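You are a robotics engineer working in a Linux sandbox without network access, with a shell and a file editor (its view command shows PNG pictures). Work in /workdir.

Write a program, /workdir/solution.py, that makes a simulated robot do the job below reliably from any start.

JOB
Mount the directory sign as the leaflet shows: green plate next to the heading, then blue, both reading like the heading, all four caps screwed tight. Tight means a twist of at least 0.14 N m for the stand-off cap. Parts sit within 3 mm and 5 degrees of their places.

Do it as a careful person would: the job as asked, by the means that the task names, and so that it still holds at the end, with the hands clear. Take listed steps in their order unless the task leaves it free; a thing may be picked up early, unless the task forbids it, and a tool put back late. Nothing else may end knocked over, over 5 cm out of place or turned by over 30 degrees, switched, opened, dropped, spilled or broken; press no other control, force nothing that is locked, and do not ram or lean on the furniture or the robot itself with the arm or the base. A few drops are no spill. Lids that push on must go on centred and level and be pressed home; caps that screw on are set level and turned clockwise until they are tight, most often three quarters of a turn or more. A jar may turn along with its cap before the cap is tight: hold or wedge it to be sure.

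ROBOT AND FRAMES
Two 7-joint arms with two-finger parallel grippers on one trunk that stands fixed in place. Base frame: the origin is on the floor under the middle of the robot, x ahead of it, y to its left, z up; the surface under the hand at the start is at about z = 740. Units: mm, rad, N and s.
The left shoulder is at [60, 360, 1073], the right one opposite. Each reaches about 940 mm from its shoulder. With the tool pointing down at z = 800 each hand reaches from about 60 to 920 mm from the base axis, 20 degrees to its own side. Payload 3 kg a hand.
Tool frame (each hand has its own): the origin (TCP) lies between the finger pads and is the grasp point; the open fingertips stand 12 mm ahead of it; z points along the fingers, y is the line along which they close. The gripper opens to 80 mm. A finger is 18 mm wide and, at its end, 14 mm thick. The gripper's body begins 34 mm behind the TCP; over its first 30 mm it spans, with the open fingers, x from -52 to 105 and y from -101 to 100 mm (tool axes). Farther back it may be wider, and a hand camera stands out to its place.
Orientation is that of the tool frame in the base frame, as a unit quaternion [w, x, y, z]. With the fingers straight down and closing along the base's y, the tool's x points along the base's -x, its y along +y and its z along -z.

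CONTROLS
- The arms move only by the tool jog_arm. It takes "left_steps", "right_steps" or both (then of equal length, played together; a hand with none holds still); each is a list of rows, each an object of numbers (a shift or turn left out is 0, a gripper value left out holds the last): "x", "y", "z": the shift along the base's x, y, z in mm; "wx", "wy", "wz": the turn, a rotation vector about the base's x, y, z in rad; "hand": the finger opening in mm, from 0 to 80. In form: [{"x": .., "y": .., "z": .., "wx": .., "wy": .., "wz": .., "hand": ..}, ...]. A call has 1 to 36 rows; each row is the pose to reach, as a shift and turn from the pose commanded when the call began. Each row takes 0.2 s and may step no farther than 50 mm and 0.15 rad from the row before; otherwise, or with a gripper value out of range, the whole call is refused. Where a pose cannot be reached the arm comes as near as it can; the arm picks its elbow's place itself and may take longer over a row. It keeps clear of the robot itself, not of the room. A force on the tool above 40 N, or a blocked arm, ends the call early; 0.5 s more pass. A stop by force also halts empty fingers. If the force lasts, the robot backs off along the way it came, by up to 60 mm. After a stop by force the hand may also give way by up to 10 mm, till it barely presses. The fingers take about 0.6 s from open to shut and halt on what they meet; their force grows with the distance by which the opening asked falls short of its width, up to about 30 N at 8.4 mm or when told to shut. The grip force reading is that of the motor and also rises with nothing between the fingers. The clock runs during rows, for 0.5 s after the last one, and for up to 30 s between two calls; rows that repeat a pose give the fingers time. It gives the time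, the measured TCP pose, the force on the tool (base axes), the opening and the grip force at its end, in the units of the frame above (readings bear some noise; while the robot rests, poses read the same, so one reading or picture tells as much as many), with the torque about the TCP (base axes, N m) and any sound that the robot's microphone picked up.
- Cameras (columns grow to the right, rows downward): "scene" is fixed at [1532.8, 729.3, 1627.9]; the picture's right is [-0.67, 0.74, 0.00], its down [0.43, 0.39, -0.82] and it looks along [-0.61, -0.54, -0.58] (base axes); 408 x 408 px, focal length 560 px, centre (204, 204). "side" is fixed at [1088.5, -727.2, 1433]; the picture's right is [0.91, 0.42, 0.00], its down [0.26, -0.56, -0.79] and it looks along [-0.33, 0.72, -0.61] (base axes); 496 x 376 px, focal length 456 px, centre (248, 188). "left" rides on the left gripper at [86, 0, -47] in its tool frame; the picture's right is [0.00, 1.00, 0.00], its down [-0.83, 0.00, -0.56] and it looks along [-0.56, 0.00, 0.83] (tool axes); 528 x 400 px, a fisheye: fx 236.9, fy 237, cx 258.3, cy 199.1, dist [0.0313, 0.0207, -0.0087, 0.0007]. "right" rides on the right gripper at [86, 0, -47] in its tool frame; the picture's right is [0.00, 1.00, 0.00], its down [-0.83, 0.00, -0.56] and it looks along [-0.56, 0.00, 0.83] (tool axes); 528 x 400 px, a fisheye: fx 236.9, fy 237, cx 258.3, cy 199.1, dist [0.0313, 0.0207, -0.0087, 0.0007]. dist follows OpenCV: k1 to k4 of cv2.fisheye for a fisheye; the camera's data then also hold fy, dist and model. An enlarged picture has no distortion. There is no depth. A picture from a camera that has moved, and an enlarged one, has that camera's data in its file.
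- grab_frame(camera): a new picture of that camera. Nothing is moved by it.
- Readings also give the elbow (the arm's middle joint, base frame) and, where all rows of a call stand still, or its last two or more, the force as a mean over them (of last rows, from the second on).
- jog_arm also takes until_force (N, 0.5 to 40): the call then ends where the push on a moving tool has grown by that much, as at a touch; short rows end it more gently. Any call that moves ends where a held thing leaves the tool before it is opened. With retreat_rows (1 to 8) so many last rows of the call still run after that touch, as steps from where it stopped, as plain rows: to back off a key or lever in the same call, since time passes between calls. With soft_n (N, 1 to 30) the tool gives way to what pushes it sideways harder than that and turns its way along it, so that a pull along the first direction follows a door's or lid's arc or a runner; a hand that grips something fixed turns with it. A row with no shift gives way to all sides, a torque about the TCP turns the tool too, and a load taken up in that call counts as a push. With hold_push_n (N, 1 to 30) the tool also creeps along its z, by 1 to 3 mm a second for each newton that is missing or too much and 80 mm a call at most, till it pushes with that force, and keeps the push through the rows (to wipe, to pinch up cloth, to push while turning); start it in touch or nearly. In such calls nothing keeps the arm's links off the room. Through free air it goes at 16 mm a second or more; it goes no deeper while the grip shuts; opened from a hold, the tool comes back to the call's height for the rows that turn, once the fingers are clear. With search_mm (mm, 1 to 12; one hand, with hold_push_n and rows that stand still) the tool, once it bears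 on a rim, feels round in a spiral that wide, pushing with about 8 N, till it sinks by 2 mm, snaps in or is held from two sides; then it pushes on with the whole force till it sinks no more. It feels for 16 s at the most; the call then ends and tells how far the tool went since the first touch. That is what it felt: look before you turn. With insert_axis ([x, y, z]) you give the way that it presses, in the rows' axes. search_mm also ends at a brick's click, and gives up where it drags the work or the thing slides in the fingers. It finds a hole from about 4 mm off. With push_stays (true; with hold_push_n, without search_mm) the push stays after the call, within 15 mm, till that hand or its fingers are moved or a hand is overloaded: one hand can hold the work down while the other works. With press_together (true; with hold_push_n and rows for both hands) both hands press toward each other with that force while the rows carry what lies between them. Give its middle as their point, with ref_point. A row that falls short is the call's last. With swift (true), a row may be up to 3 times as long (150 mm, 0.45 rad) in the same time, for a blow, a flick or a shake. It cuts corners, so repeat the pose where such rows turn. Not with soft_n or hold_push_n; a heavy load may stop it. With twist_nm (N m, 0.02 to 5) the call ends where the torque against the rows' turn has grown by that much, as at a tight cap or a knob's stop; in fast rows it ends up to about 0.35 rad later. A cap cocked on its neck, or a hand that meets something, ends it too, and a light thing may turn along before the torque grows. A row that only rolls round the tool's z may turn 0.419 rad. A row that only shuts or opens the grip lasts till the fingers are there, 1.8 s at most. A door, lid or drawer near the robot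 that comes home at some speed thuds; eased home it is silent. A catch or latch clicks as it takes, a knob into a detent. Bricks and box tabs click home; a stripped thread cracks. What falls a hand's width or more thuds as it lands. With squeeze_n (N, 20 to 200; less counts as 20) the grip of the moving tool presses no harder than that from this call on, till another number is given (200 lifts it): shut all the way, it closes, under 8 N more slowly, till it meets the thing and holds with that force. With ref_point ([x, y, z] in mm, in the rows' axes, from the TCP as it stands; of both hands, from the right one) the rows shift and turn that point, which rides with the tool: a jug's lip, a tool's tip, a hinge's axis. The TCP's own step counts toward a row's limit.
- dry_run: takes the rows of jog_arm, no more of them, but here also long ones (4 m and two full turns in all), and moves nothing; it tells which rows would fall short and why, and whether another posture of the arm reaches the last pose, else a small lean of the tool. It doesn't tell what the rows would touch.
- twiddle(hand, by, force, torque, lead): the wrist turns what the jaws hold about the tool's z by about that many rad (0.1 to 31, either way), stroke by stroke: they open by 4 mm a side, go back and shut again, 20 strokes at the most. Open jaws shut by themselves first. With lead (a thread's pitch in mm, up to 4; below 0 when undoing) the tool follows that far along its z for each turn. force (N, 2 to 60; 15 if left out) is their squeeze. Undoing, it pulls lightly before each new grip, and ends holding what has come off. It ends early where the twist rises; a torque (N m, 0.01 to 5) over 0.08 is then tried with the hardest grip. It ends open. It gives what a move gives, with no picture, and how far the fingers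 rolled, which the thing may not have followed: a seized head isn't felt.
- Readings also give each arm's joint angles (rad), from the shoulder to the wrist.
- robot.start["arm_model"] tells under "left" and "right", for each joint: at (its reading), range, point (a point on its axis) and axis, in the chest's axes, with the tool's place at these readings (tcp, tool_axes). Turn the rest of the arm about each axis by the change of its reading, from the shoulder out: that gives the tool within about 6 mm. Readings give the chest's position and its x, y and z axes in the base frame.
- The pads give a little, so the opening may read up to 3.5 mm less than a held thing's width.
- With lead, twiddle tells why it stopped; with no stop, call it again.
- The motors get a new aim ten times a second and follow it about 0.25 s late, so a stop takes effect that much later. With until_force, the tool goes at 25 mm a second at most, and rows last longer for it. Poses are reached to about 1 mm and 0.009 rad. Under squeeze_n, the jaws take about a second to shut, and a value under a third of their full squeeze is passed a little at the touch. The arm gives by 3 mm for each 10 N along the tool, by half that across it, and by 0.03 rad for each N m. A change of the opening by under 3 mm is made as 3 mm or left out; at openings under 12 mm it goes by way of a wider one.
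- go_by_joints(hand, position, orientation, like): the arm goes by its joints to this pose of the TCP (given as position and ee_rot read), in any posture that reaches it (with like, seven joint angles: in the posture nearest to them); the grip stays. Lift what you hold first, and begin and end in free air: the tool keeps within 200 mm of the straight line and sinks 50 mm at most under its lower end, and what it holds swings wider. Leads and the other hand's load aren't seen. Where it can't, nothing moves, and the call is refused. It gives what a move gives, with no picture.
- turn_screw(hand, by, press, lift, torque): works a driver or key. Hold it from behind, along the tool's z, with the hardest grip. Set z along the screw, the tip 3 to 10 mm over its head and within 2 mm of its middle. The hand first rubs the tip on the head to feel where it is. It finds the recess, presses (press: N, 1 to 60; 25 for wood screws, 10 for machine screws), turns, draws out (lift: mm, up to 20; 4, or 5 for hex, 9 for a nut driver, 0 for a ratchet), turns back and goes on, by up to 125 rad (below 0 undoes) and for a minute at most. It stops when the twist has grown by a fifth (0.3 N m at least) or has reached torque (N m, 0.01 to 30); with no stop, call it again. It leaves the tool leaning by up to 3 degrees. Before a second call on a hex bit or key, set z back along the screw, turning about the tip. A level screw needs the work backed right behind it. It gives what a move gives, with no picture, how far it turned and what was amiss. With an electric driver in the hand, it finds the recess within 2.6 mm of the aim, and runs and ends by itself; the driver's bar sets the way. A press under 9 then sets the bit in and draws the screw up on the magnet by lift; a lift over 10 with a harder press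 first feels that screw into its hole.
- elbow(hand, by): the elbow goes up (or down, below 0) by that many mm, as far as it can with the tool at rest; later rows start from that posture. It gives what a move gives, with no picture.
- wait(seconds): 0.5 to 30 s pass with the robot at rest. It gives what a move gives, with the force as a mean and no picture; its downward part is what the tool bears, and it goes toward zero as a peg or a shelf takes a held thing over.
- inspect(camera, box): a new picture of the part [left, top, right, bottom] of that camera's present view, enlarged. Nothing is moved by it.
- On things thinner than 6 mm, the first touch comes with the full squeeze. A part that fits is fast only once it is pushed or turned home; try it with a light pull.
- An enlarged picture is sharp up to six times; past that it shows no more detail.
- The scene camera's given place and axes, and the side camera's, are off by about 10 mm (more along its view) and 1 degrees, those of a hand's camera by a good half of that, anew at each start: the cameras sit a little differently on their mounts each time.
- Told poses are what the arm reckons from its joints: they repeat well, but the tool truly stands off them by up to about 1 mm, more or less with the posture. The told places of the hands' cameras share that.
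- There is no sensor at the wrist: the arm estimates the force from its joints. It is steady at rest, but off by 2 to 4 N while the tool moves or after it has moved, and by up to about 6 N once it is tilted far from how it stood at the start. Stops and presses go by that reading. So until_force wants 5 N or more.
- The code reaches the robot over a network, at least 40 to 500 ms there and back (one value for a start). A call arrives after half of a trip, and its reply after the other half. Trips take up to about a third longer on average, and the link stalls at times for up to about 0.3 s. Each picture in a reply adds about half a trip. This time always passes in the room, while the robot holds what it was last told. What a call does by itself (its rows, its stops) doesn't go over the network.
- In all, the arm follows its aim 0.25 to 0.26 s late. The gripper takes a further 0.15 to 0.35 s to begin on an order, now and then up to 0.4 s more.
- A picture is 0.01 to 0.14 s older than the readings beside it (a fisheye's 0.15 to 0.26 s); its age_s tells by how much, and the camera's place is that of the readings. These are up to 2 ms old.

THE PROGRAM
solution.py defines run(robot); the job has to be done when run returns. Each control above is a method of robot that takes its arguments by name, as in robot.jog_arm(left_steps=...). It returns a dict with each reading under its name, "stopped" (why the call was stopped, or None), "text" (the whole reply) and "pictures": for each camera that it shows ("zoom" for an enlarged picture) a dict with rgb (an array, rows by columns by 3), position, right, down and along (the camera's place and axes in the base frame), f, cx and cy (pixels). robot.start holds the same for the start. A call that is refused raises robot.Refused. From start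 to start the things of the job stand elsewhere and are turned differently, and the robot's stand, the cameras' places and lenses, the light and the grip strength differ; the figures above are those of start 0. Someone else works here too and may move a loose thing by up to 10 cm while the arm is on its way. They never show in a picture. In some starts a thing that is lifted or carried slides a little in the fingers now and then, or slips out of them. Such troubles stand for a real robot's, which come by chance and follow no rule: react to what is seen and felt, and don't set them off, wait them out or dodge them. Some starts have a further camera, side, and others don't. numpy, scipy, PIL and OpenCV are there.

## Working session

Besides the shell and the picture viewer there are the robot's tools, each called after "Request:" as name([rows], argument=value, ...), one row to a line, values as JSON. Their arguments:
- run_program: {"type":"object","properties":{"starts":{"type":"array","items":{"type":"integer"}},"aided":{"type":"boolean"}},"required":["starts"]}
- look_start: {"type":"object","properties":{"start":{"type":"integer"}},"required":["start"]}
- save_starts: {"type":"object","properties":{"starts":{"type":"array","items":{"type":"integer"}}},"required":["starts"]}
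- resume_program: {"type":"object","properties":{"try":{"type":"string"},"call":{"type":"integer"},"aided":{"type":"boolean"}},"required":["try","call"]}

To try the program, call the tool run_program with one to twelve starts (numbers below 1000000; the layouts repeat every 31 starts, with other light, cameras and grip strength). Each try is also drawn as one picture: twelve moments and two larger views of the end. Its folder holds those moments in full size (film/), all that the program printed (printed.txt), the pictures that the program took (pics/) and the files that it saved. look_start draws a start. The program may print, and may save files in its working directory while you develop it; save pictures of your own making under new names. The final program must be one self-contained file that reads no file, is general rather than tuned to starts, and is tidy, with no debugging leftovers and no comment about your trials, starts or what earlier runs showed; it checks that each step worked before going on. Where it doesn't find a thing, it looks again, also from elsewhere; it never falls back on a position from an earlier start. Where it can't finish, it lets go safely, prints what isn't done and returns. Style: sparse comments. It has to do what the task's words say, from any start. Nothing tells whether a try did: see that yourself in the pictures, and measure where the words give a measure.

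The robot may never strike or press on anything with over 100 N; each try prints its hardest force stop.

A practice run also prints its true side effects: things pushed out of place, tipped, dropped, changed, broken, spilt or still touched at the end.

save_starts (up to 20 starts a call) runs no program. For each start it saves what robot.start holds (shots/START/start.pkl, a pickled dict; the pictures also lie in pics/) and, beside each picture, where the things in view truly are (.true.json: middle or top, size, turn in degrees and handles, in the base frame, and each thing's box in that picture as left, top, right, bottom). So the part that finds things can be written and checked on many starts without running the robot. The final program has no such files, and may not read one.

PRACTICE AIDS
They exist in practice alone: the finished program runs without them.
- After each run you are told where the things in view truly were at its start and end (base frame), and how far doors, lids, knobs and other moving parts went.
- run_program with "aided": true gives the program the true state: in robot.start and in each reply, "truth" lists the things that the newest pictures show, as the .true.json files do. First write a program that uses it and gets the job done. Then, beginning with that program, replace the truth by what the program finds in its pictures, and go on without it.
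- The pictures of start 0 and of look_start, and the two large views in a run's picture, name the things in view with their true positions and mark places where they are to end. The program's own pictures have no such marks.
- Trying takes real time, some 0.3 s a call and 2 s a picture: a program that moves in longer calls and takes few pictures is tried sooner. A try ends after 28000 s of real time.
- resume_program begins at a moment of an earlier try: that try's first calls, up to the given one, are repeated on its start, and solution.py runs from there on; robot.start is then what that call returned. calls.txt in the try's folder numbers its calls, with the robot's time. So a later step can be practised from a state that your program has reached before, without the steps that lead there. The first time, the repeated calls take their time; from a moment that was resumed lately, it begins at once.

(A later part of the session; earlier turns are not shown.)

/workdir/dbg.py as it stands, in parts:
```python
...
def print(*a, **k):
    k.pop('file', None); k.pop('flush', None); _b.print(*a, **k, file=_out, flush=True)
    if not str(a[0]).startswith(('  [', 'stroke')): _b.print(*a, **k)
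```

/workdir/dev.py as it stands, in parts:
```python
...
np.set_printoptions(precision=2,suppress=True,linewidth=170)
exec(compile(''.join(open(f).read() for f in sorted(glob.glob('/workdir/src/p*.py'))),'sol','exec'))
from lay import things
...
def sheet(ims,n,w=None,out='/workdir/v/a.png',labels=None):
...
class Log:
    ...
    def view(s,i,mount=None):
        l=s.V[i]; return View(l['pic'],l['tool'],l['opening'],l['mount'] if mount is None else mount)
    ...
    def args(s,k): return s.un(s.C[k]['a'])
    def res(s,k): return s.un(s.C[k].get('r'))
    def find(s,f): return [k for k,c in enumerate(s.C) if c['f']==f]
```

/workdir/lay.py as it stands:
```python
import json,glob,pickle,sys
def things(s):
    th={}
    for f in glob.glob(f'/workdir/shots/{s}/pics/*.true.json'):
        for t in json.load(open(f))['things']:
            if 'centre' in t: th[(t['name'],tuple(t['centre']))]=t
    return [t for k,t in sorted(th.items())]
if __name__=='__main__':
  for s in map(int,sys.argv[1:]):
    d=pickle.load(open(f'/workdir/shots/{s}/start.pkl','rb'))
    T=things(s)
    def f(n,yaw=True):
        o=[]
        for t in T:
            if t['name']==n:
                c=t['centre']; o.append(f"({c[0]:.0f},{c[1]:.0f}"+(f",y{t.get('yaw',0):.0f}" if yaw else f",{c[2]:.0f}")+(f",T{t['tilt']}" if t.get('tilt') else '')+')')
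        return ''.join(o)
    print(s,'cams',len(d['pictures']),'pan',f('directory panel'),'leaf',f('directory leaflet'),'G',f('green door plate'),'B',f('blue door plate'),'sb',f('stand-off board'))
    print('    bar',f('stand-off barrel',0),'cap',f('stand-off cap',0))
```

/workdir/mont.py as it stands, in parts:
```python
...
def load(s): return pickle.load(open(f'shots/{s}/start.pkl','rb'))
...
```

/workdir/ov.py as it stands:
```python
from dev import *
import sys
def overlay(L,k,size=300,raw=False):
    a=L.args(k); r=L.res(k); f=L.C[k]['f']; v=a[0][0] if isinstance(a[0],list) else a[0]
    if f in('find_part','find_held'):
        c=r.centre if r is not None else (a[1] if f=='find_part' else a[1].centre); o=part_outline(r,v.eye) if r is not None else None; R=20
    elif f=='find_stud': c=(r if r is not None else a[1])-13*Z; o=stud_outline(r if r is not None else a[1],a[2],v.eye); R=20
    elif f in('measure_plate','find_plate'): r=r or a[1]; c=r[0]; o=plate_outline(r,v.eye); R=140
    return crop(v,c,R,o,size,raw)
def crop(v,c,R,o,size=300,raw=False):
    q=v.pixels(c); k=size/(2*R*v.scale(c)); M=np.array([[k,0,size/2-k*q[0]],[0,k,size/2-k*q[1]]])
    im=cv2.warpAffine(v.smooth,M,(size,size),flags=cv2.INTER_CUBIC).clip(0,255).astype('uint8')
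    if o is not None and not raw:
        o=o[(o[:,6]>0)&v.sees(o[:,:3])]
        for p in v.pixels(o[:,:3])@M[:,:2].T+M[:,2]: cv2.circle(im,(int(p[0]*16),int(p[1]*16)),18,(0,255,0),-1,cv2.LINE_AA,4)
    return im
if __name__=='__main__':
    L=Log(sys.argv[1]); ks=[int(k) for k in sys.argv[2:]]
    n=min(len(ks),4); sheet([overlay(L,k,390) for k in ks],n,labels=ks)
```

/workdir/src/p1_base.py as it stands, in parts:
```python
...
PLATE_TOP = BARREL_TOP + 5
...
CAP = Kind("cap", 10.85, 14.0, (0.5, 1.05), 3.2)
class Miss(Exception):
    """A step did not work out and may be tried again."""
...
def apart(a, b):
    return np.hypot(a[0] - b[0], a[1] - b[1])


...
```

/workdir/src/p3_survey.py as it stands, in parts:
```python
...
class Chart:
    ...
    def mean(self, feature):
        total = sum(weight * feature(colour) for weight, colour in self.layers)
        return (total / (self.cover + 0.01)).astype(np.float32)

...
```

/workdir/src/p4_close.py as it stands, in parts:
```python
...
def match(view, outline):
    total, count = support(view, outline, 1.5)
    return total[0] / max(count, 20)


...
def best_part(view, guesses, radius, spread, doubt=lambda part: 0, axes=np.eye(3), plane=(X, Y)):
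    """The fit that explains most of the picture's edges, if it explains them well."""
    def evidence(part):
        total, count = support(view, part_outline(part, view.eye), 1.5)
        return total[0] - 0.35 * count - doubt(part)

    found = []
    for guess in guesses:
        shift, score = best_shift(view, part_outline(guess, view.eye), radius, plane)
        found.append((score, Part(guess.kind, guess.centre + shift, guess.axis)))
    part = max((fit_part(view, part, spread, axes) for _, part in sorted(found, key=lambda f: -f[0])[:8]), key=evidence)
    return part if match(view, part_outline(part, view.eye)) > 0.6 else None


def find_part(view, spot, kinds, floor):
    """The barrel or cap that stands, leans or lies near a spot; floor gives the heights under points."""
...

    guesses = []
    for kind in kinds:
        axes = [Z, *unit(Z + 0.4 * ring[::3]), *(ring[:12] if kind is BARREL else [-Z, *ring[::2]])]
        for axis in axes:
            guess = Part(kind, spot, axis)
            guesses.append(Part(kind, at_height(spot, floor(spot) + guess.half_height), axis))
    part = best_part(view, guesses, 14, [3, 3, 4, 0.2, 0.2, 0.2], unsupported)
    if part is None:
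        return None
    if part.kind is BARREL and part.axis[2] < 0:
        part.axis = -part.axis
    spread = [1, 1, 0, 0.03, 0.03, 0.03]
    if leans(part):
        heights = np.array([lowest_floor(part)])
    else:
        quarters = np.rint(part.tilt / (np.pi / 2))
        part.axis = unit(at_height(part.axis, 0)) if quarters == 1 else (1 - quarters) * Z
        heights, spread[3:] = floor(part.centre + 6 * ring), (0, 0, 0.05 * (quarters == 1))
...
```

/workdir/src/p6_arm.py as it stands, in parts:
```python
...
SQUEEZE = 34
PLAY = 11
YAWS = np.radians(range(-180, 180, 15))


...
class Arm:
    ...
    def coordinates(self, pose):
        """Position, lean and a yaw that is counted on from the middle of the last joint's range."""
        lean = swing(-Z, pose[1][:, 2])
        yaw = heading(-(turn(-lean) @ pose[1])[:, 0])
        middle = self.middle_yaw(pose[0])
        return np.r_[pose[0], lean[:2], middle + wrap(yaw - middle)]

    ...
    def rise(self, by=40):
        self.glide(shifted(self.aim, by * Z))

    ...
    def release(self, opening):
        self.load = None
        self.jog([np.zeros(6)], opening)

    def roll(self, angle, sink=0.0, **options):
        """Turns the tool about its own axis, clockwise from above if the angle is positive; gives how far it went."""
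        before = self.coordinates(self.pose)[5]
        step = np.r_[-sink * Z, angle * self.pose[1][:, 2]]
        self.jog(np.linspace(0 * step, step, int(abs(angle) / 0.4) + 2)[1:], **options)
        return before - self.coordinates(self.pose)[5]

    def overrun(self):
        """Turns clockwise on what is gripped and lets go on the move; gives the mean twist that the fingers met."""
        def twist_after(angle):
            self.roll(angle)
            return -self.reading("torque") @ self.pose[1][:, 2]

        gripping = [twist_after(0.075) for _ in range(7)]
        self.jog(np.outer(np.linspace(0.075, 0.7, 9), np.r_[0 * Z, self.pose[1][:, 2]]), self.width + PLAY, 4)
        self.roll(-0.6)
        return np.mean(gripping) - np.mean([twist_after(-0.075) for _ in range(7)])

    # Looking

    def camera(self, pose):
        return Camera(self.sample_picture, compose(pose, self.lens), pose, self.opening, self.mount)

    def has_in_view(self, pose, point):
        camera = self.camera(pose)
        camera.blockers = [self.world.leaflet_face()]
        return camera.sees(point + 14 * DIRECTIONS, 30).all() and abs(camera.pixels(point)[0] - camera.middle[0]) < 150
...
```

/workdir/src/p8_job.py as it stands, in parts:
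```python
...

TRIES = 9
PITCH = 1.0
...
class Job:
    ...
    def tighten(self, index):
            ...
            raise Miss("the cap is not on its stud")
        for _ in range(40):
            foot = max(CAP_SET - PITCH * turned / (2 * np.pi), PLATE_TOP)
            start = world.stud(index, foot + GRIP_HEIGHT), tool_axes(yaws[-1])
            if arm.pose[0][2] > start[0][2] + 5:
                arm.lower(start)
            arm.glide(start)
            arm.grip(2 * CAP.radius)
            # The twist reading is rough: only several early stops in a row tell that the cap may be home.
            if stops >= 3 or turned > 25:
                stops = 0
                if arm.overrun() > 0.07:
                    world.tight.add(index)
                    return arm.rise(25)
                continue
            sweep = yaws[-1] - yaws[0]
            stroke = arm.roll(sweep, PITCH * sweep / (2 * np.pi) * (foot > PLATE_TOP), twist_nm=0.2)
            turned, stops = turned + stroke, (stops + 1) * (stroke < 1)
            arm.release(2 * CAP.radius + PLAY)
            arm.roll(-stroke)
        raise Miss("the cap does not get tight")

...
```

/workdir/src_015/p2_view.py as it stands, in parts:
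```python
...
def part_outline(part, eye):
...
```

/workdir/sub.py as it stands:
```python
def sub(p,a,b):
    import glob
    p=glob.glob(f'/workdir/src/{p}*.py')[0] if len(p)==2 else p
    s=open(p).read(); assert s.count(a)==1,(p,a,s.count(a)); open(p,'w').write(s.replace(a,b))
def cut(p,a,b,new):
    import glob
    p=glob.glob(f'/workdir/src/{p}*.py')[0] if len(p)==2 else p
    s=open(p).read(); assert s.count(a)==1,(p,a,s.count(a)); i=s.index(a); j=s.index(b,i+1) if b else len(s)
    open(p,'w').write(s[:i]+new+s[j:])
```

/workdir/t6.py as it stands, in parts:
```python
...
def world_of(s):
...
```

```bash
cd /workdir && ls runs/017_start2 | head -20; tail -32 runs/017_start2/trace.txt | cut -c1-200 | grep -v "grip " | head -40; for r in 016_start0 016_start3 016_start4; do echo $r; grep -B5 overrun runs/$r/trace.txt | grep -v "grip \|EXTRA" | sed 's/  */ /g' | cut -c1-150; done
```

```text
calls.txt
film
film.png
log.pkl
pics
printed.txt
rec.pkl
solution.py
trace.txt
  [218 t369] stroke 4.50 -> 0.23 err [ 0.1 -0.4  7.9] tilt 0 yaw 36.0
  [238 t387] overrun 0.241 g 26.0 err [-0.2  0.   8.4] tilt 0 yaw 35.0 err [ 0.09 -0.34 -7.2 ] tilt 0 yaw 95.0
  [241 t392] lower short 0.3 right [ 740.6 -115.6  797.3] yaw 2.18 F [-0.3 -1.7  1.6] op 32.2 g 0.0
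  [482 t602] overrun 0.092 g 26.0 err [ 0.7 -0.5  8.5] tilt 0 yaw 31.0 err [ 0.09 -0.34 -7.2 ] tilt 0 yaw 95.0
  [511 t634] overrun 0.254 g 26.0 err [ 0.8 -0.7  8.3] tilt 0 yaw 30.0 err [ 0.09 -0.34 -7.2 ] tilt 0 yaw 95.0
  [540 t664] overrun 0.045 g 26.0 err [ 0.5 -0.1  7.8] tilt 0 yaw 30.0 err [ 0.09 -0.34 -7.2 ] tilt 0 yaw 95.0
  [569 t696] overrun 0.115 g 26.0 err [0.4 0.1 8.1] tilt 0 yaw 30.0 err [ 0.09 -0.34 -7.2 ] tilt 0 yaw 95.0
016_start0
 [260 t474] stroke 4.50 -> 0.44 err [ 0.4 -0.9 8. ] tilt 0 yaw -20.0
 [265 t479] stroke 4.50 -> 0.08 err [ 0.4 -0.3 8.1] tilt 0 yaw -24.0
 [285 t498] overrun 0.119 g 29.7 err [0.7 0.1 8.6] tilt 0 yaw -24.0 err [ 0.13 -1.35 -7.2 ] tilt 0 yaw 84.0
--
 [339 t594] stroke 4.50 -> 0.73 err [ 0.5 -0.2 8.3] tilt 0 yaw 81.0
 [344 t599] stroke 4.50 -> 0.00 err [0.8 0.2 8.6] tilt 0 yaw 81.0
 [364 t619] overrun 0.129 g 30.0 err [ 1.2 -0.1 8.4] tilt 0 yaw 81.0 err [-0.21 0.84 -7.2 ] tilt 0 yaw 84.0
--
 [423 t713] stroke 4.50 -> 0.22 err [-0.4 -0.5 7.9] tilt 0 yaw -29.0
 [428 t718] stroke 4.50 -> 0.28 err [0.3 0.2 7.8] tilt 0 yaw -31.0
 [448 t738] overrun 0.165 g 29.8 err [0.3 1.1 8. ] tilt 0 yaw -31.0 err [ 0.2 -1.06 -7.2 ] tilt 0 yaw 84.0
--
 [512 t839] stroke 4.50 -> 0.62 err [ 0.1 -0.3 8. ] tilt 0 yaw 32.0
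 [517 t845] stroke 4.50 -> 0.25 err [0.3 0. 8.1] tilt 0 yaw 41.0
 [537 t864] overrun 0.133 g 29.5 err [ 0.1 -0.1 8.2] tilt 0 yaw 36.0 err [ 0.93 -0.18 -7.2 ] tilt 0 yaw 84.0
016_start3
 [219 t381] stroke 4.50 -> 0.21 err [1.2 0.8 8.4] tilt 0 yaw 54.0
 [224 t386] stroke 4.50 -> 0.17 err [1.3 1.8 8.5] tilt 0 yaw 52.0
 [244 t405] overrun 0.250 g 30.7 err [-0.1 1.4 7.8] tilt 0 yaw 52.0 err [ 0.94 0.49 -7.2 ] tilt 0 yaw -4.0
--
 [296 t491] stroke 4.50 -> 0.38 err [0.1 0.2 8. ] tilt 0 yaw 113.0
 [301 t497] stroke 4.50 -> 0.39 err [-0.3 0.1 7.9] tilt 0 yaw 113.0
 [321 t516] overrun 0.230 g 30.7 err [0.7 0.8 8.4] tilt 0 yaw 113.0 err [-0.45 -0.61 -7.2 ] tilt 0 yaw -4.0
--
 [368 t598] stroke 4.50 -> 0.20 err [1.7 1.3 8.1] tilt 0 yaw 105.0
 [373 t603] stroke 4.50 -> 0.25 err [1.7 1.2 8.3] tilt 0 yaw 111.0
 [393 t621] overrun 0.146 g 29.7 err [1.2 1. 8.1] tilt 0 yaw 92.0 err [ 0.84 1.49 -7.2 ] tilt 0 yaw -4.0
--
 [440 t697] stroke 4.50 -> 0.07 err [1. 0.5 8.1] tilt 0 yaw 148.0
 [445 t702] stroke 4.50 -> 0.34 err [-0.9 0.1 8.1] tilt 0 yaw 133.0
 [465 t721] overrun 0.152 g 31.0 err [-0.4 1.1 8.2] tilt 0 yaw 133.0 err [ 0.54 0.77 -7.2 ] tilt 0 yaw -4.0
016_start4
 [232 t393] stroke 4.50 -> 0.23 err [-0.6 0.1 8. ] tilt 0 yaw -33.0
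 [237 t398] stroke 4.50 -> 0.14 err [-0.8 0.1 7.9] tilt 0 yaw -31.0
 [257 t415] overrun 0.144 g 35.6 err [-0.2 0.2 8.2] tilt 0 yaw -31.0 err [-1.35 0.52 -7.2 ] tilt 0 yaw 85.0
--
 [286 t463] stroke 4.50 -> 0.16 err [-1.2 -0.2 7.6] tilt 0 yaw -121.0
 [291 t468] stroke 4.50 -> 0.37 err [-1.2 0.3 7.6] tilt 0 yaw -142.0
 [311 t486] overrun 0.032 g 36.2 err [-1.9 -0.7 8.9] tilt 0 yaw 169.0 err [-2.06 -0.1 -7.2 ] tilt 0 yaw 85.0
--
 [349 t545] stroke 4.50 -> 0.05 err [-0.1 1. 7.8] tilt 0 yaw -25.0
 [354 t549] stroke 4.50 -> 0.12 err [-0.2 0.3 7.7] tilt 0 yaw -25.0
 [374 t567] overrun 0.183 g 35.8 err [0.8 1.1 7.7] tilt 0 yaw -25.0 err [-1.06 0.9 -7.2 ] tilt 0 yaw 85.0
--
 [446 t663] stroke 4.50 -> 0.09 err [-0.9 0.3 7.9] tilt 0 yaw 28.0
 [451 t668] stroke 4.50 -> 0.06 err [-1.4 -1.2 8.1] tilt 0 yaw 28.0
 [471 t686] overrun 0.086 g 36.0 err [-0.8 0. 8.6] tilt 0 yaw 28.0 err [-0.51 -0.18 -7.2 ] tilt 0 yaw 85.0
--
 [541 t803] stroke 4.50 -> 0.01 err [-0.5 0.2 7.8] tilt 0 yaw -33.0
 [546 t808] stroke 4.50 -> 1.18 err [0.2 0.9 7.8] tilt 0 yaw -33.0
 [566 t826] overrun 0.079 g 36.5 err [0.3 1.2 8.1] tilt 0 yaw -33.0 err [-0.85 0.96 -7.2 ] tilt 0 yaw 86.0
```

```bash
cd /workdir && cat > t21.py <<'E'
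import pickle,numpy as np
np.set_printoptions(precision=3,suppress=True,linewidth=170)
R=pickle.load(open('runs/017_start2/rec.pkl','rb'))
F=np.array([r[1:] for r in R if r[0] in('f0','f1','f2','f3')])
ph=(F[:,0]-F[:,1])%30
for a in range(0,30,3):
    m=(ph>=a)&(ph<a+3); print(a,m.sum(),F[m,2].mean().round(3),(F[m,2].std()/np.sqrt(m.sum())).round(3),F[m,3].mean().round(2))
print(F[:,2].mean(), np.mean([r[3] for r in R if r[0] in('open','sweep')]))
from dev import *
L=Log('017_start2'); print([t for t in L.V[-1]['truth'] if 'cap' in t['name']][:2])
print(L.R[-3][2]['text'][:1500])
E
python3 t21.py
```

```text
0 20 0.124 0.016 21.22
3 16 0.15 0.013 21.2
6 22 0.175 0.016 21.11
9 16 0.199 0.018 21.01
12 21 0.177 0.017 20.92
15 16 0.13 0.024 20.94
18 19 0.114 0.025 20.97
21 19 0.109 0.03 21.02
24 18 0.094 0.021 21.14
27 17 0.1 0.013 21.17
0.13777173913043478 -0.0055
[{'name': 'stand-off cap', 'centre': [917.0, 169.0, 747.0], 'size': [22.0, 22.0, 14.0], 'yaw': 158.0, 'tilt': 0, 'foot_top_z': [740.0, 754.0]}, {'name': 'stand-off cap', 'centre': [873.0, 268.0, 747.0], 'size': [22.0, 22.0, 14.0], 'yaw': 142.0, 'tilt': 0, 'foot_top_z': [740.0, 754.0]}]
t: 694.0
left_position: [419.3, 449.6, 1089.7]
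left_ee_rot: [0.001, -0.003, 1.0, 0.0]
left_ft_force: [0.1, 0.2, -1.4]
left_torque: [-0.14, -0.01, 0.16]
left_opening: 32.1
left_grip_force: 0.0
left_joint angles: [0.002, -0.585, -0.223, 2.574, -0.134, 1.141, -0.124]
left_elbow: [-47.0, 378.9, 1381.2]
right_position: [741.3, -114.7, 797.2]
right_ee_rot: [0.003, 0.926, -0.377, -0.001]
right_ft_force: [-1.1, -1.7, 0.8]
right_torque: [0.14, -0.15, -0.1]
right_opening: 32.1
right_grip_force: 0.1
right_joint angles: [0.229, 0.909, 0.15, 1.412, -0.164, 0.84, -1.936]
right_elbow: [349.0, -280.0, 1203.0]
right joints allow a turn about the tool's z of: [4.538, -1.92]
chest position: [0.0, 0.1, 1073.1]
chest axes: [[1.0, 0.0, 0.0], [0.0, 1.0, 0.0], [0.0, 0.0, 1.0]]
```

```bash
cd /workdir && cat > t22.py <<'E'
from dev import *
for run in ('016_start0','016_start3','016_start4','017_start2'):
    L=Log(run); R=L.R
    for line in open(L.dir+'/trace.txt'):
        m=re.match(r'\s+\[(\d+) t\d+\] overrun (\S+)',line)
        if m:
            n=int(m[1]); seq=R[n-17:n]; h='left' if 'left_steps' in seq[0][1] else 'right'
            print(run,n,m[2],[float(r[2][h+'_opening']) for r in seq[:9]],[round(float(r[2][h+'_torque'][2]),2) for r in seq[:8]])
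E
python3 t22.py; grep stroke runs/016_start[034]/trace.txt | sed 's/  */ /g' | awk '{print $7}' | tr '\n' ' '
```

```text
016_start0 285 0.119 [20.8, 20.8, 20.8, 21.1, 21.1, 21.1, 21.1, 20.8, 32.0] [-0.03, 0.28, 0.1, 0.17, 0.16, 0.06, 0.24, 0.21]
016_start0 364 0.129 [20.8, 20.8, 21.1, 21.1, 21.1, 21.1, 21.1, 20.8, 32.3] [0.12, 0.3, 0.32, 0.33, 0.23, 0.16, 0.25, 0.06]
016_start0 448 0.165 [21.1, 21.1, 21.1, 21.1, 20.8, 20.8, 20.8, 21.1, 32.3] [0.17, 0.28, 0.2, 0.22, 0.18, 0.3, 0.43, 0.37]
016_start0 537 0.133 [21.1, 21.1, 21.1, 20.8, 20.8, 20.8, 20.8, 20.8, 32.3] [0.06, 0.31, 0.34, 0.07, 0.12, 0.15, 0.36, 0.3]
016_start3 244 0.250 [21.0, 20.9, 20.9, 20.7, 20.9, 21.0, 21.1, 21.1, 31.9] [0.08, 0.18, 0.22, 0.17, 0.29, 0.28, 0.23, 0.1]
016_start3 321 0.230 [21.1, 21.1, 21.0, 20.9, 20.7, 20.9, 21.0, 21.1, 32.2] [0.05, 0.23, 0.17, 0.16, 0.36, 0.32, 0.3, 0.26]
016_start3 393 0.146 [21.1, 21.1, 21.1, 21.1, 21.1, 21.0, 20.9, 20.7, 32.1] [0.06, 0.15, 0.17, 0.26, 0.26, 0.19, 0.14, 0.29]
016_start3 465 0.152 [21.1, 21.1, 21.1, 21.1, 20.9, 20.7, 20.9, 20.9, 32.3] [0.05, 0.32, 0.2, 0.23, 0.19, 0.2, 0.43, 0.32]
016_start4 257 0.144 [21.1, 20.9, 20.6, 20.6, 20.9, 21.1, 21.1, 21.1, 31.7] [0.02, -0.01, 0.02, 0.25, 0.21, 0.18, 0.13, 0.14]
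016_start4 311 0.032 [21.1, 21.1, 21.1, 21.1, 21.1, 21.1, 21.1, 21.1, 31.9] [0.2, 0.27, 0.26, 0.23, 0.17, 0.3, 0.18, 0.25]
016_start4 374 0.183 [20.6, 20.6, 20.9, 21.1, 21.1, 21.1, 21.1, 21.1, 31.9] [0.1, 0.35, 0.24, 0.36, 0.38, 0.39, 0.37, 0.41]
016_start4 471 0.086 [20.6, 20.6, 20.9, 21.1, 21.1, 21.1, 21.1, 20.9, 31.9] [0.13, 0.41, 0.47, 0.36, 0.4, 0.21, 0.11, 0.18]
016_start4 566 0.079 [21.1, 21.1, 21.1, 21.1, 20.9, 20.6, 20.6, 20.6, 32.4] [0.28, 0.35, 0.35, 0.3, 0.14, 0.22, 0.29, 0.46]
017_start2 238 0.241 [21.2, 21.1, 20.9, 20.7, 20.8, 21.1, 21.2, 21.3, 32.2] [0.02, 0.01, 0.09, 0.1, 0.26, 0.33, 0.16, 0.27]
017_start2 482 0.092 [20.8, 21.1, 21.2, 21.3, 21.3, 21.2, 21.1, 20.9, 31.5] [0.02, 0.21, 0.13, 0.07, -0.02, 0.04, 0.01, 0.04]
017_start2 511 0.254 [21.1, 21.2, 21.3, 21.3, 21.1, 21.1, 20.8, 20.8, 32.5] [0.04, 0.17, 0.23, 0.25, 0.17, 0.13, 0.11, 0.15]
017_start2 540 0.045 [21.3, 21.3, 21.2, 21.1, 20.8, 20.8, 21.1, 21.1, 32.4] [0.13, 0.04, 0.05, 0.09, -0.08, 0.08, 0.16, 0.26]
017_start2 569 0.115 [21.2, 21.1, 20.9, 20.7, 20.9, 21.1, 21.3, 21.3, 32.1] [0.04, -0.02, 0.0, 0.15, 0.2, 0.14, 0.09, -0.07]
4.50 3.89 4.50 4.50 0.28 0.44 0.08 4.51 4.51 0.39 4.51 3.85 0.03 0.73 0.00 4.50 4.51 4.51 4.50 0.04 0.22 0.28 4.51 4.51 2.18 4.50 2.35 0.64 0.62 0.25 4.51 0.84 2.30 4.50 4.50 1.04 0.28 0.21 0.17 4.50 3.38 4.50 4.50 1.56 0.34 0.38 0.39 4.50 4.51 4.51 4.25 0.24 0.20 0.25 4.51 4.50 4.51 4.05 0.32 0.07 0.34 4.51 4.51 4.50 2.00 2.54 0.10 0.23 0.14 0.47 0.16 0.37 3.66 4.51 0.87 4.49 0.41 3.31 0.04 0.05 0.12 2.16 2.77 0.96 0.55 2.14 1.55 4.50 1.41 1.97 0.09 0.09 0.06 4.50 4.51 4.51 4.33 4.50 1.13 0.01 1.18 
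```

```bash
cd /workdir && cat sub.py && cat > tmp_a.py <<'E'
from sub import *
cut('p6','    def overrun(self):','    # Looking','''    def slips_round(self):
        """Turns slowly on a gripped cap; gives whether it held, so that the fingers rode over two of its flats."""
        openings = []
        for _ in range(14):
            self.roll(CAP_FLAT / 7)
            openings.append(self.opening)
        first, second = np.fft.rfft(np.reshape(openings, (2, 7)))[:, 1] * 2 / 7
        return (first * second.conjugate()).real > RIPPLE ** 2

''')
sub('p6','PLAY = 11\n','PLAY = 11\nCAP_FLAT, RIPPLE = np.pi / 6, 0.1\n')
cut('p8','''            # The twist reading is rough''','''        raise Miss("the cap does not get tight")''','''            # The twist reading is rough: early stops only hint that the cap may be home.
            if stops >= 2 or turned > 23:
                stops = 0
                if arm.slips_round():
                    world.tight.add(index)
            else:
                sweep = yaws[-1] - yaws[0]
                stroke = arm.roll(sweep, PITCH * sweep / (2 * np.pi) * (foot > PLATE_TOP), twist_nm=0.25)
                turned, stops = turned + stroke, (stops + 1) * (stroke < 1)
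            arm.release(2 * CAP.radius + PLAY)
            if index in world.tight:
                return arm.rise(25)
            arm.roll(arm.coordinates(arm.pose)[5] - yaws[-1])
''')
sub('./dbg.py' if False else 'p8','TRIES = 9','TRIES = 9')
E
python3 tmp_a.py; sed -i "s/_trace(Arm, 'overrun', lambda s, a, r: f\"{r:.3f} g/_trace(Arm, 'slips_round', lambda s, a, r: f\"{r} {[x[2].get(s.name + '_opening') for x in _RAW[-14:]]} g/" dbg.py; grep -n slips_round dbg.py | cut -c1-120; sed -n '/def tighten/,/Trying and/p' src/p8_job.py
cat > t20.py <<'E'
from ov import *
from t6 import world_of
ims=[];lab=[]
w,_=world_of(1); w.plates={}
for run,k in (('015_start1',52),('015_start1',96),('015_start1',109),('015_start1',118)):
    L=Log(run); a=L.args(k); v=a[0]
    r=find_part(a[0],a[1],a[2],w.floor) if L.C[k]['f']=='find_part' else L.res(k)
    c=r.centre if r else a[1].centre if isinstance(a[1],Part) else a[1]
    print(k,L.C[k]['f'],v.eye,r and (r.centre,r.axis,match(v,part_outline(r,v.eye))), min(((np.linalg.norm(np.array(t['centre'])-c),t['name'],t['centre'],t['tilt'],t['yaw']) for t in L.V[L.C[k]['a'][0][1]]['truth'] if 'stand-off' in t['name'])))
    ims+=[crop(v,c,24,r and part_outline(r,v.eye),360,raw) for raw in(True,False)]
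sheet(ims[::2]+ims[1::2],4)
E
python3 t20.py
```

```text
def sub(p,a,b):
    import glob
    p=glob.glob(f'/workdir/src/{p}*.py')[0] if len(p)==2 else p
    s=open(p).read(); assert s.count(a)==1,(p,a,s.count(a)); open(p,'w').write(s.replace(a,b))
def cut(p,a,b,new):
    import glob
    p=glob.glob(f'/workdir/src/{p}*.py')[0] if len(p)==2 else p
    s=open(p).read(); assert s.count(a)==1,(p,a,s.count(a)); i=s.index(a); j=s.index(b,i+1) if b else len(s)
    open(p,'w').write(s[:i]+new+s[j:])
69:_trace(Arm, 'slips_round', lambda s, a, r: f"{r} {[x[2].get(s.name + '_opening') for x in _RAW[-14:]]} g {_S.get('g')
    def tighten(self, index):
        """Screws a cap down stroke by stroke, until the hardest grip slips on it."""
        world = self.world
        ranges = {arm: turning_range(arm, index) for arm in self.arms}
        arm = max(ranges, key=lambda arm: len(ranges[arm]) + 6 * (arm is self.active and len(ranges[arm]) > 5))
        yaws, turned, stops = ranges[arm], 1.0, 0
        if len(yaws) < 6:
            raise Miss("the cap is out of reach")
        self.move(arm, (world.stud(index, CAP_SET + GRIP_HEIGHT + 25), tool_axes(yaws[-1])), 2 * CAP.radius + PLAY)
        if not self.sees_on_stud(CAP, index):
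            raise Miss("the cap is not on its stud")
        for _ in range(40):
            foot = max(CAP_SET - PITCH * turned / (2 * np.pi), PLATE_TOP)
            start = world.stud(index, foot + GRIP_HEIGHT), tool_axes(yaws[-1])
            if arm.pose[0][2] > start[0][2] + 5:
                arm.lower(start)
            arm.glide(start)
            arm.grip(2 * CAP.radius)
            # The twist reading is rough: early stops only hint that the cap may be home.
            if stops >= 2 or turned > 23:
                stops = 0
                if arm.slips_round():
                    world.tight.add(index)
            else:
                sweep = yaws[-1] - yaws[0]
                stroke = arm.roll(sweep, PITCH * sweep / (2 * np.pi) * (foot > PLATE_TOP), twist_nm=0.25)
                turned, stops = turned + stroke, (stops + 1) * (stroke < 1)
            arm.release(2 * CAP.radius + PLAY)
            if index in world.tight:
                return arm.rise(25)
            arm.roll(arm.coordinates(arm.pose)[5] - yaws[-1])
        raise Miss("the cap does not get tight")

    # Trying and trying again
52 find_part [728.6  217.79 948.57] (array([992.68, 176.99, 749.5 ]), array([ 0.02, -1.  ,  0.  ]), np.float64(0.589802166004204)) (np.float64(349.1867117193529), 'stand-off barrel', [653.0, 98.0, 767.0], 0, -161.0)
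96 find_part [ 414.61 -197.47  953.06] (array([ 504.95, -182.49,  750.85]), array([ 0.05, -1.  ,  0.  ]), np.float64(0.6266173907853484)) (np.float64(0.5325607334610959), 'stand-off cap', [505.0, -183.0, 751.0], 87, 174.0)
109 find_part [ 414.4  -196.88  953.25] (array([ 505.06, -181.84,  750.85]), array([-0.05,  1.  ,  0.  ]), np.float64(0.6145683605604593)) (np.float64(1.1718019507540682), 'stand-off cap', [505.0, -183.0, 751.0], 87, 174.0)
118 find_part [ 514.74 -281.75  821.6 ] (array([ 505.43, -183.74,  750.85]), array([ 0.04, -1.  ,  0.  ]), np.float64(0.5938903364094471)) (np.float64(0.8701295262476951), 'stand-off cap', [505.0, -183.0, 751.0], 87, 174.0)
```

View /workdir/v/a.png

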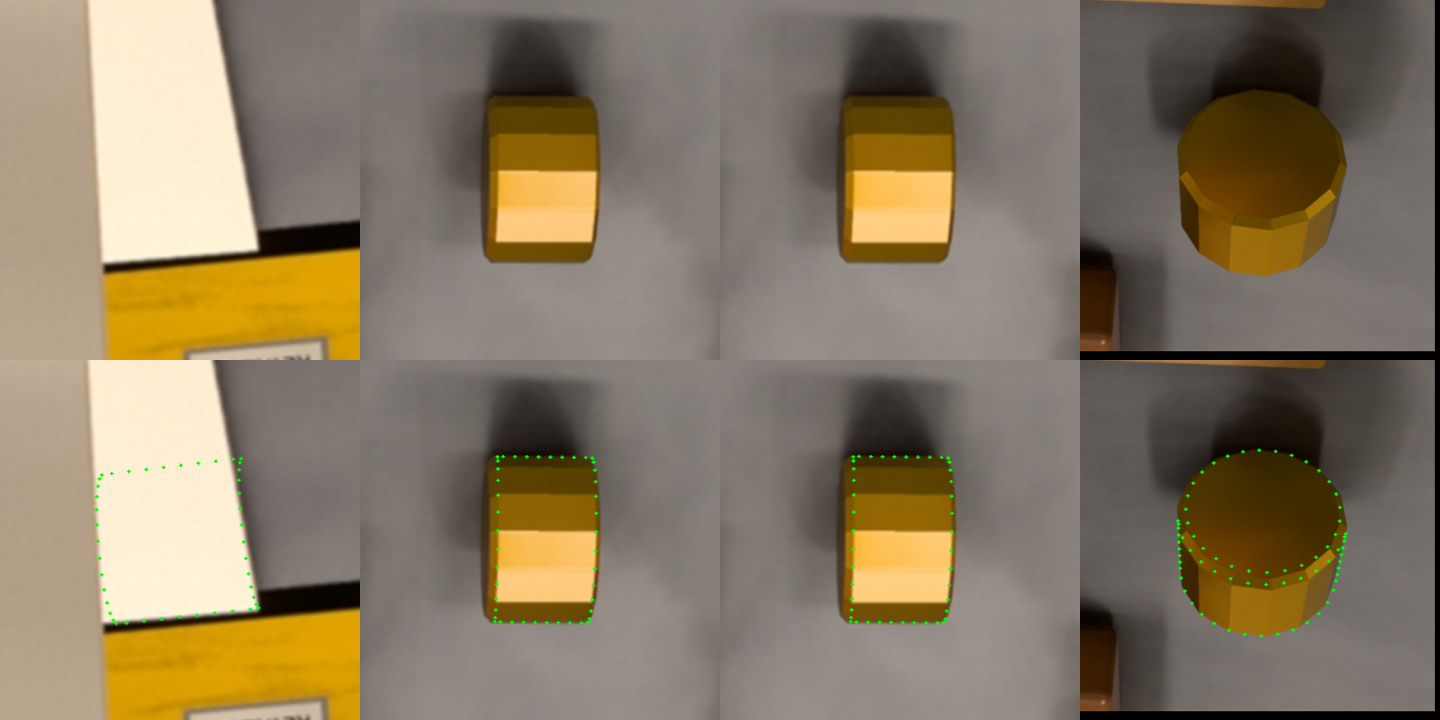

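```bash
cd /workdir && cat t11.py; cat > t23.py <<'E'
from ov import *
from t6 import world_of
import dev
src=''.join(open(f).read() for f in sorted(glob.glob('/workdir/src/p*.py'))).replace('view.eye)) > 0.6 else None','view.eye)) > 0.0 else None').replace('    if part is None:\n        return None\n','    global M0; M0=match(view,part_outline(part,view.eye)) if part else 0\n    if part is None:\n        return None\n')
G={}; exec(compile(src,'x','exec'),G)
for run in sys.argv[1:]:
    L=Log(run); w,_=world_of(int(run.split('start')[1])); w.plates={}
    for k in L.find('find_part'):
        a=L.args(k); kinds=[G[x.name.upper()] for x in a[2]]
        r=G['find_part'](a[0],a[1],kinds,w.floor)
        T=[t for t in L.V[L.C[k]['a'][0][1]]['truth'] if t['name'] in('stand-off cap','stand-off barrel')]
        t=min(T,key=lambda t:apart(t['centre'],a[1])); d=apart(t['centre'],a[1])
        if r is None: print(run,k,'none',round(d)); continue
        if d>15 or t['tilt']>5 or G['M0']<0.72: print(run,k,'FALSE' if d>15 else 'true ',r.kind.name,r.centre.round(),'tilt',round(np.degrees(r.tilt)),t['tilt'],'m %.2f %.2f'%(G['M0'],match(a[0],G['part_outline'](r,a[0].eye))),'dist',round(np.linalg.norm(a[0].eye-r.centre)))
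E
(python3 t23.py 015_start0 015_start1 015_start3 016_start0 > /tmp/a.txt &  python3 t23.py 015_start8 016_start2 016_start3 016_start4 017_start2 > /tmp/b.txt; wait); cat /tmp/a.txt /tmp/b.txt | sed 's/_start/s/' | sort -k3,3 -s | cut -c1-110
```

```text
from ov import *
from t6 import world_of
from multiprocessing import Pool
def one(name):
    L=Log(name); w,_=world_of(int(name.split('start')[1])%31); out=[]
    for k in L.find('find_part'):
        a=L.args(k); r0=L.res(k); w.boards=L.res(max(j for j in L.find('find_boards') if j<k)); w.panel=L.res(max(j for j in L.find('find_panel') if j<k)); w.plates={}
        r=find_part(a[0],a[1],a[2],w.floor)
        f=lambda r:r and f'{r.kind.name} {r.centre} {np.degrees(r.tilt):.0f} m{match(a[0],part_outline(r,a[0].eye)):.2f}'
        T=[t for t in L.V[L.C[k]['a'][0][1]]['truth'] or [] if t['name'] in('stand-off cap','stand-off barrel')]
        t=min(T,key=lambda t:apart(t['centre'],a[1]),default=None)
        if (r is None)!=(r0 is None) or r and (np.linalg.norm(r.centre-r0.centre)>1 or r.kind is not r0.kind or r.tilt>0): out.append(f"{name} {k} {f(r0)} -> {f(r)} | {t and (t['centre'],t['tilt'])}")
    return '\n'.join(out)
for o in Pool(2).imap(one,sys.argv[1:]): print(o,flush=True)
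015s0 19 FALSE barrel [466. 220. 750.] tilt 90 0 m 0.36 0.35 dist 200
015s0 23 FALSE barrel [793. 404. 751.] tilt 79 0 m 0.44 0.44 dist 190
015s0 24 FALSE barrel [ 766. -479.  750.] tilt 90 21 m 0.31 0.20 dist 219
015s0 25 FALSE cap [409. 234. 751.] tilt 90 0 m 0.30 0.24 dist 182
015s0 61 FALSE cap [ 462. -204.  751.] tilt 90 0 m 0.28 0.23 dist 202
015s0 62 FALSE cap [723. 200. 753.] tilt 0 0 m 0.88 0.88 dist 200
015s0 95 FALSE cap [726. 220. 753.] tilt 180 0 m 0.93 0.92 dist 195
015s0 100 FALSE cap [725. 220. 753.] tilt 180 0 m 0.93 0.93 dist 196
015s0 105 FALSE cap [726. 220. 753.] tilt 180 0 m 0.92 0.92 dist 195
015s1 22 FALSE barrel [530. 449. 750.] tilt 90 0 m 0.37 0.34 dist 217
015s1 23 FALSE barrel [ 784. -450.  756.] tilt 90 0 m 0.43 0.42 dist 217
015s1 24 FALSE barrel [ 990. -248.  750.] tilt 90 22 m 0.23 0.16 dist 322
015s1 25 FALSE cap [988. 175. 751.] tilt 90 0 m 0.41 0.41 dist 325
015s1 26 FALSE cap [ 502. -448.  752.] tilt 81 0 m 0.43 0.43 dist 221
015s1 44 FALSE barrel [530. 449. 750.] tilt 90 0 m 0.36 0.50 dist 219
015s1 49 FALSE barrel [ 783. -448.  756.] tilt 90 0 m 0.44 0.42 dist 217
015s1 52 FALSE barrel [993. 177. 750.] tilt 90 0 m 0.63 0.59 dist 333
015s1 71 FALSE barrel [990. 195. 750.] tilt 90 0 m 0.44 0.40 dist 322
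015s3 42 FALSE barrel [991. 291. 750.] tilt 90 0 m 0.24 0.23 dist 304
015s3 43 FALSE barrel [ 984. -129.  750.] tilt 90 0 m 0.47 0.45 dist 347
015s3 49 FALSE barrel [529. 547. 750.] tilt 90 0 m 0.49 0.37 dist 209
015s3 50 FALSE barrel [ 782. -349.  756.] tilt 90 0 m 0.43 0.41 dist 210
015s3 51 FALSE barrel [ 504. -350.  756.] tilt 90 0 m 0.42 0.29 dist 209
015s3 52 FALSE barrel [673. 545. 750.] tilt 90 0 m 0.15 0.10 dist 213
015s3 53 FALSE cap [ 504. -121.  751.] tilt 90 0 m 0.40 0.32 dist 213
015s3 54 FALSE barrel [ 451. -602.  750.] tilt 90 0 m 0.40 0.36 dist 216
015s3 55 FALSE cap [484. 186. 768.] tilt 90 0 m 0.39 0.30 dist 194
015s3 56 FALSE cap [603. 506. 751.] tilt 90 0 m 0.37 0.39 dist 212
015s3 57 FALSE barrel [ 504. -232.  756.] tilt 90 0 m 0.24 0.12 dist 208
015s3 58 FALSE barrel [1074.  306.  753.] tilt 27 0 m 0.32 0.32 dist 399
015s3 59 FALSE cap [474.  13. 768.] tilt 90 0 m 0.36 0.26 dist 191
015s3 79 FALSE cap [529. 542. 751.] tilt 90 0 m 0.39 0.35 dist 207
015s3 80 FALSE barrel [986. 318. 753.] tilt 27 0 m 0.32 0.31 dist 296
015s3 81 FALSE barrel [ 783. -350.  756.] tilt 90 0 m 0.43 0.42 dist 209
015s3 82 FALSE barrel [ 507. -121.  750.] tilt 90 0 m 0.40 0.32 dist 217
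015s3 83 FALSE cap [ 974. -136.  751.] tilt 90 0 m 0.48 0.50 dist 319
015s3 84 FALSE cap [ 504. -351.  751.] tilt 23 0 m 0.43 0.21 dist 215
015s3 85 FALSE barrel [674. 546. 750.] tilt 90 0 m 0.21 0.15 dist 213
015s3 86 FALSE cap [322. 234. 751.] tilt 22 0 m 0.01 0.01 dist 203
015s3 87 FALSE barrel [ 834. -137.  750.] tilt 90 0 m 0.32 0.26 dist 233
015s3 88 FALSE cap [ 784. -128.  757.] tilt 90 0 m 0.34 0.20 dist 210
015s3 89 FALSE cap [484. 186. 768.] tilt 90 0 m 0.39 0.30 dist 192
015s3 90 FALSE cap [586. 533. 751.] tilt 90 0 m 0.34 0.25 dist 202
015s3 91 FALSE cap [508. 257. 757.] tilt 90 0 m 0.41 0.41 dist 197
015s3 92 FALSE cap [561. 507. 751.] tilt 90 0 m 0.28 0.29 dist 209
015s3 109 FALSE barrel [990. 289. 750.] tilt 90 0 m 0.28 0.15 dist 302
015s3 110 FALSE barrel [529. 547. 750.] tilt 90 0 m 0.40 0.30 dist 208
015s3 111 FALSE cap [ 986. -129.  747.] tilt 180 0 m 0.40 0.38 dist 348
015s3 112 FALSE barrel [ 504. -349.  756.] tilt 90 0 m 0.42 0.31 dist 210
015s3 113 FALSE barrel [ 783. -349.  756.] tilt 90 0 m 0.43 0.41 dist 210
015s3 114 FALSE barrel [675. 546. 750.] tilt 90 0 m 0.20 0.14 dist 212
015s3 115 FALSE barrel [ 504. -121.  756.] tilt 90 0 m 0.41 0.31 dist 209
015s3 116 FALSE cap [ 427. -605.  751.] tilt 90 0 m 0.50 0.51 dist 206
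015s3 117 FALSE cap [ 873. -133.  751.] tilt 23 0 m 0.38 0.44 dist 246
015s3 118 FALSE cap [ 507. -237.  751.] tilt 22 0 m 0.30 0.32 dist 212
015s3 119 FALSE cap [595. 505. 757.] tilt 90 0 m 0.33 0.33 dist 206
015s3 120 FALSE cap [492. 187. 751.] tilt 90 0 m 0.36 0.37 dist 212
015s3 121 FALSE cap [481.  11. 768.] tilt 24 0 m 0.50 0.44 dist 194
015s3 138 FALSE barrel [987. 317. 753.] tilt 27 0 m 0.34 0.34 dist 297
015s3 139 FALSE barrel [529. 547. 750.] tilt 90 0 m 0.50 0.35 dist 209
015s3 140 FALSE barrel [ 783. -350.  756.] tilt 90 0 m 0.43 0.41 dist 210
015s3 141 FALSE barrel [ 985. -132.  750.] tilt 90 0 m 0.29 0.20 dist 348
015s3 142 FALSE barrel [ 504. -350.  756.] tilt 90 0 m 0.42 0.30 dist 209
015s3 143 FALSE cap [676. 552. 751.] tilt 90 0 m 0.22 0.14 dist 212
015s3 144 FALSE barrel [ 506. -121.  750.] tilt 90 0 m 0.40 0.32 dist 216
015s3 145 FALSE cap [ 420. -605.  751.] tilt 90 0 m 0.52 0.50 dist 207
015s3 146 FALSE cap [485. 186. 768.] tilt 90 0 m 0.38 0.31 dist 193
015s3 147 FALSE cap [ 673. -585.  751.] tilt 90 0 m 0.45 0.40 dist 217
015s3 148 FALSE barrel [ 504. -251.  756.] tilt 90 0 m 0.25 0.13 dist 209
015s3 149 FALSE barrel [590. 508. 750.] tilt 90 0 m 0.37 0.36 dist 208
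015s3 150 FALSE barrel [ 953. -132.  750.] tilt 90 0 m 0.46 0.48 dist 301
016s0 16 FALSE barrel [786. 398. 756.] tilt 90 0 m 0.36 0.37 dist 220
015s8 38 FALSE cap [530. 543. 751.] tilt 90 0 m 0.48 0.31 dist 205
015s8 46 FALSE barrel [ 856. -126.  753.] tilt 23 0 m 0.35 0.35 dist 222
015s8 47 FALSE cap [804. 250. 751.] tilt 29 0 m 0.32 0.33 dist 203
015s8 48 FALSE barrel [ 784. -351.  756.] tilt 90 0 m 0.45 0.45 dist 209
015s8 49 FALSE barrel [646. 529. 750.] tilt 90 0 m 0.19 0.14 dist 199
015s8 50 FALSE cap [ 780. -116.  752.] tilt 77 0 m 0.38 0.39 dist 260
015s8 51 FALSE barrel [ 506. -350.  756.] tilt 90 0 m 0.43 0.42 dist 211
015s8 52 FALSE cap [570. 523. 750.] tilt 21 0 m 0.43 0.41 dist 204
015s8 72 FALSE cap [531. 542. 751.] tilt 90 0 m 0.45 0.31 dist 205
015s8 73 FALSE barrel [ 784. -351.  756.] tilt 90 0 m 0.44 0.44 dist 209
015s8 74 FALSE cap [570. 521. 747.] tilt 0 0 m 0.31 0.32 dist 209
015s8 75 FALSE cap [804. 253. 751.] tilt 28 0 m 0.33 0.34 dist 203
015s8 76 FALSE cap [ 508. -353.  757.] tilt 90 0 m 0.44 0.44 dist 207
015s8 77 FALSE cap [ 782. -119.  757.] tilt 90 0 m 0.45 0.40 dist 206
015s8 78 FALSE barrel [646. 528. 750.] tilt 90 0 m 0.15 0.18 dist 198
015s8 79 FALSE barrel [ 505. -121.  756.] tilt 90 0 m 0.41 0.30 dist 209
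015s8 80 FALSE cap [ 855. -139.  751.] tilt 90 0 m 0.33 0.25 dist 235
015s8 81 FALSE barrel [855. 300. 750.] tilt 90 0 m 0.31 0.25 dist 217
015s8 82 FALSE cap [455. 193. 751.] tilt 90 0 m 0.38 0.38 dist 206
015s8 83 FALSE barrel [570. 528. 753.] tilt 20 0 m 0.41 0.42 dist 205
015s8 84 FALSE barrel [615. 524. 750.] tilt 90 0 m 0.33 0.36 dist 231
015s8 85 FALSE barrel [ 505. -228.  756.] tilt 90 0 m 0.24 0.13 dist 207
016s3 18 FALSE barrel [ 852. -136.  753.] tilt 24 0 m 0.37 0.37 dist 257
016s3 26 FALSE barrel [ 608. -251.  756.] tilt 90 0 m 0.07 0.05 dist 143
016s4 18 FALSE cap [373. 322. 751.] tilt 90 0 m 0.01 0.01 dist 241
016s4 19 FALSE barrel [404. 297. 750.] tilt 90 0 m 0.02 0.02 dist 245
015s0 20 true  barrel [633. 140. 750.] tilt 90 90 m 0.70 0.70 dist 195
015s0 26 true  barrel [762. 151. 753.] tilt 21 21 m 0.86 0.83 dist 200
015s0 36 true  barrel [763. 152. 753.] tilt 21 21 m 0.83 0.81 dist 123
015s0 39 true  barrel [632. 140. 750.] tilt 90 90 m 0.79 0.79 dist 101
015s0 41 true  barrel [615. 199. 756.] tilt 0 180 m 0.82 0.79 dist 131
015s0 42 true  barrel [616. 199. 756.] tilt 0 180 m 0.86 0.87 dist 113
015s1 27 true  barrel [ 810. -324.  753.] tilt 19 22 m 0.83 0.84 dist 222
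015s1 76 true  barrel [ 810. -324.  753.] tilt 19 22 m 0.85 0.85 dist 222
015s1 77 true  barrel [ 810. -324.  753.] tilt 22 22 m 0.86 0.86 dist 137
015s1 96 true  cap [ 505. -182.  751.] tilt 90 87 m 0.64 0.63 dist 222
015s1 109 true  cap [ 505. -182.  751.] tilt 90 87 m 0.63 0.61 dist 222
015s1 118 true  cap [ 505. -184.  751.] tilt 90 87 m 0.80 0.59 dist 121
016s0 11 true  barrel [632. 139. 750.] tilt 90 90 m 0.71 0.70 dist 147
016s0 19 true  barrel [762. 150. 753.] tilt 22 21 m 0.74 0.75 dist 210
016s0 20 true  barrel [524. 341. 756.] tilt 0 0 m 0.66 0.83 dist 112
016s0 29 true  barrel [763. 151. 753.] tilt 21 21 m 0.81 0.79 dist 121
016s0 32 true  barrel [632. 141. 750.] tilt 90 90 m 0.80 0.79 dist 100
016s0 34 true  barrel [616. 200. 756.] tilt 0 180 m 0.82 0.82 dist 132
016s0 35 true  barrel [616. 200. 756.] tilt 0 180 m 0.83 0.85 dist 111
016s4 16 true  cap [853. 320. 751.] tilt 26 25 m 0.79 0.79 dist 308
016s4 55 true  cap [854. 321. 751.] tilt 24 25 m 0.93 0.95 dist 143
```

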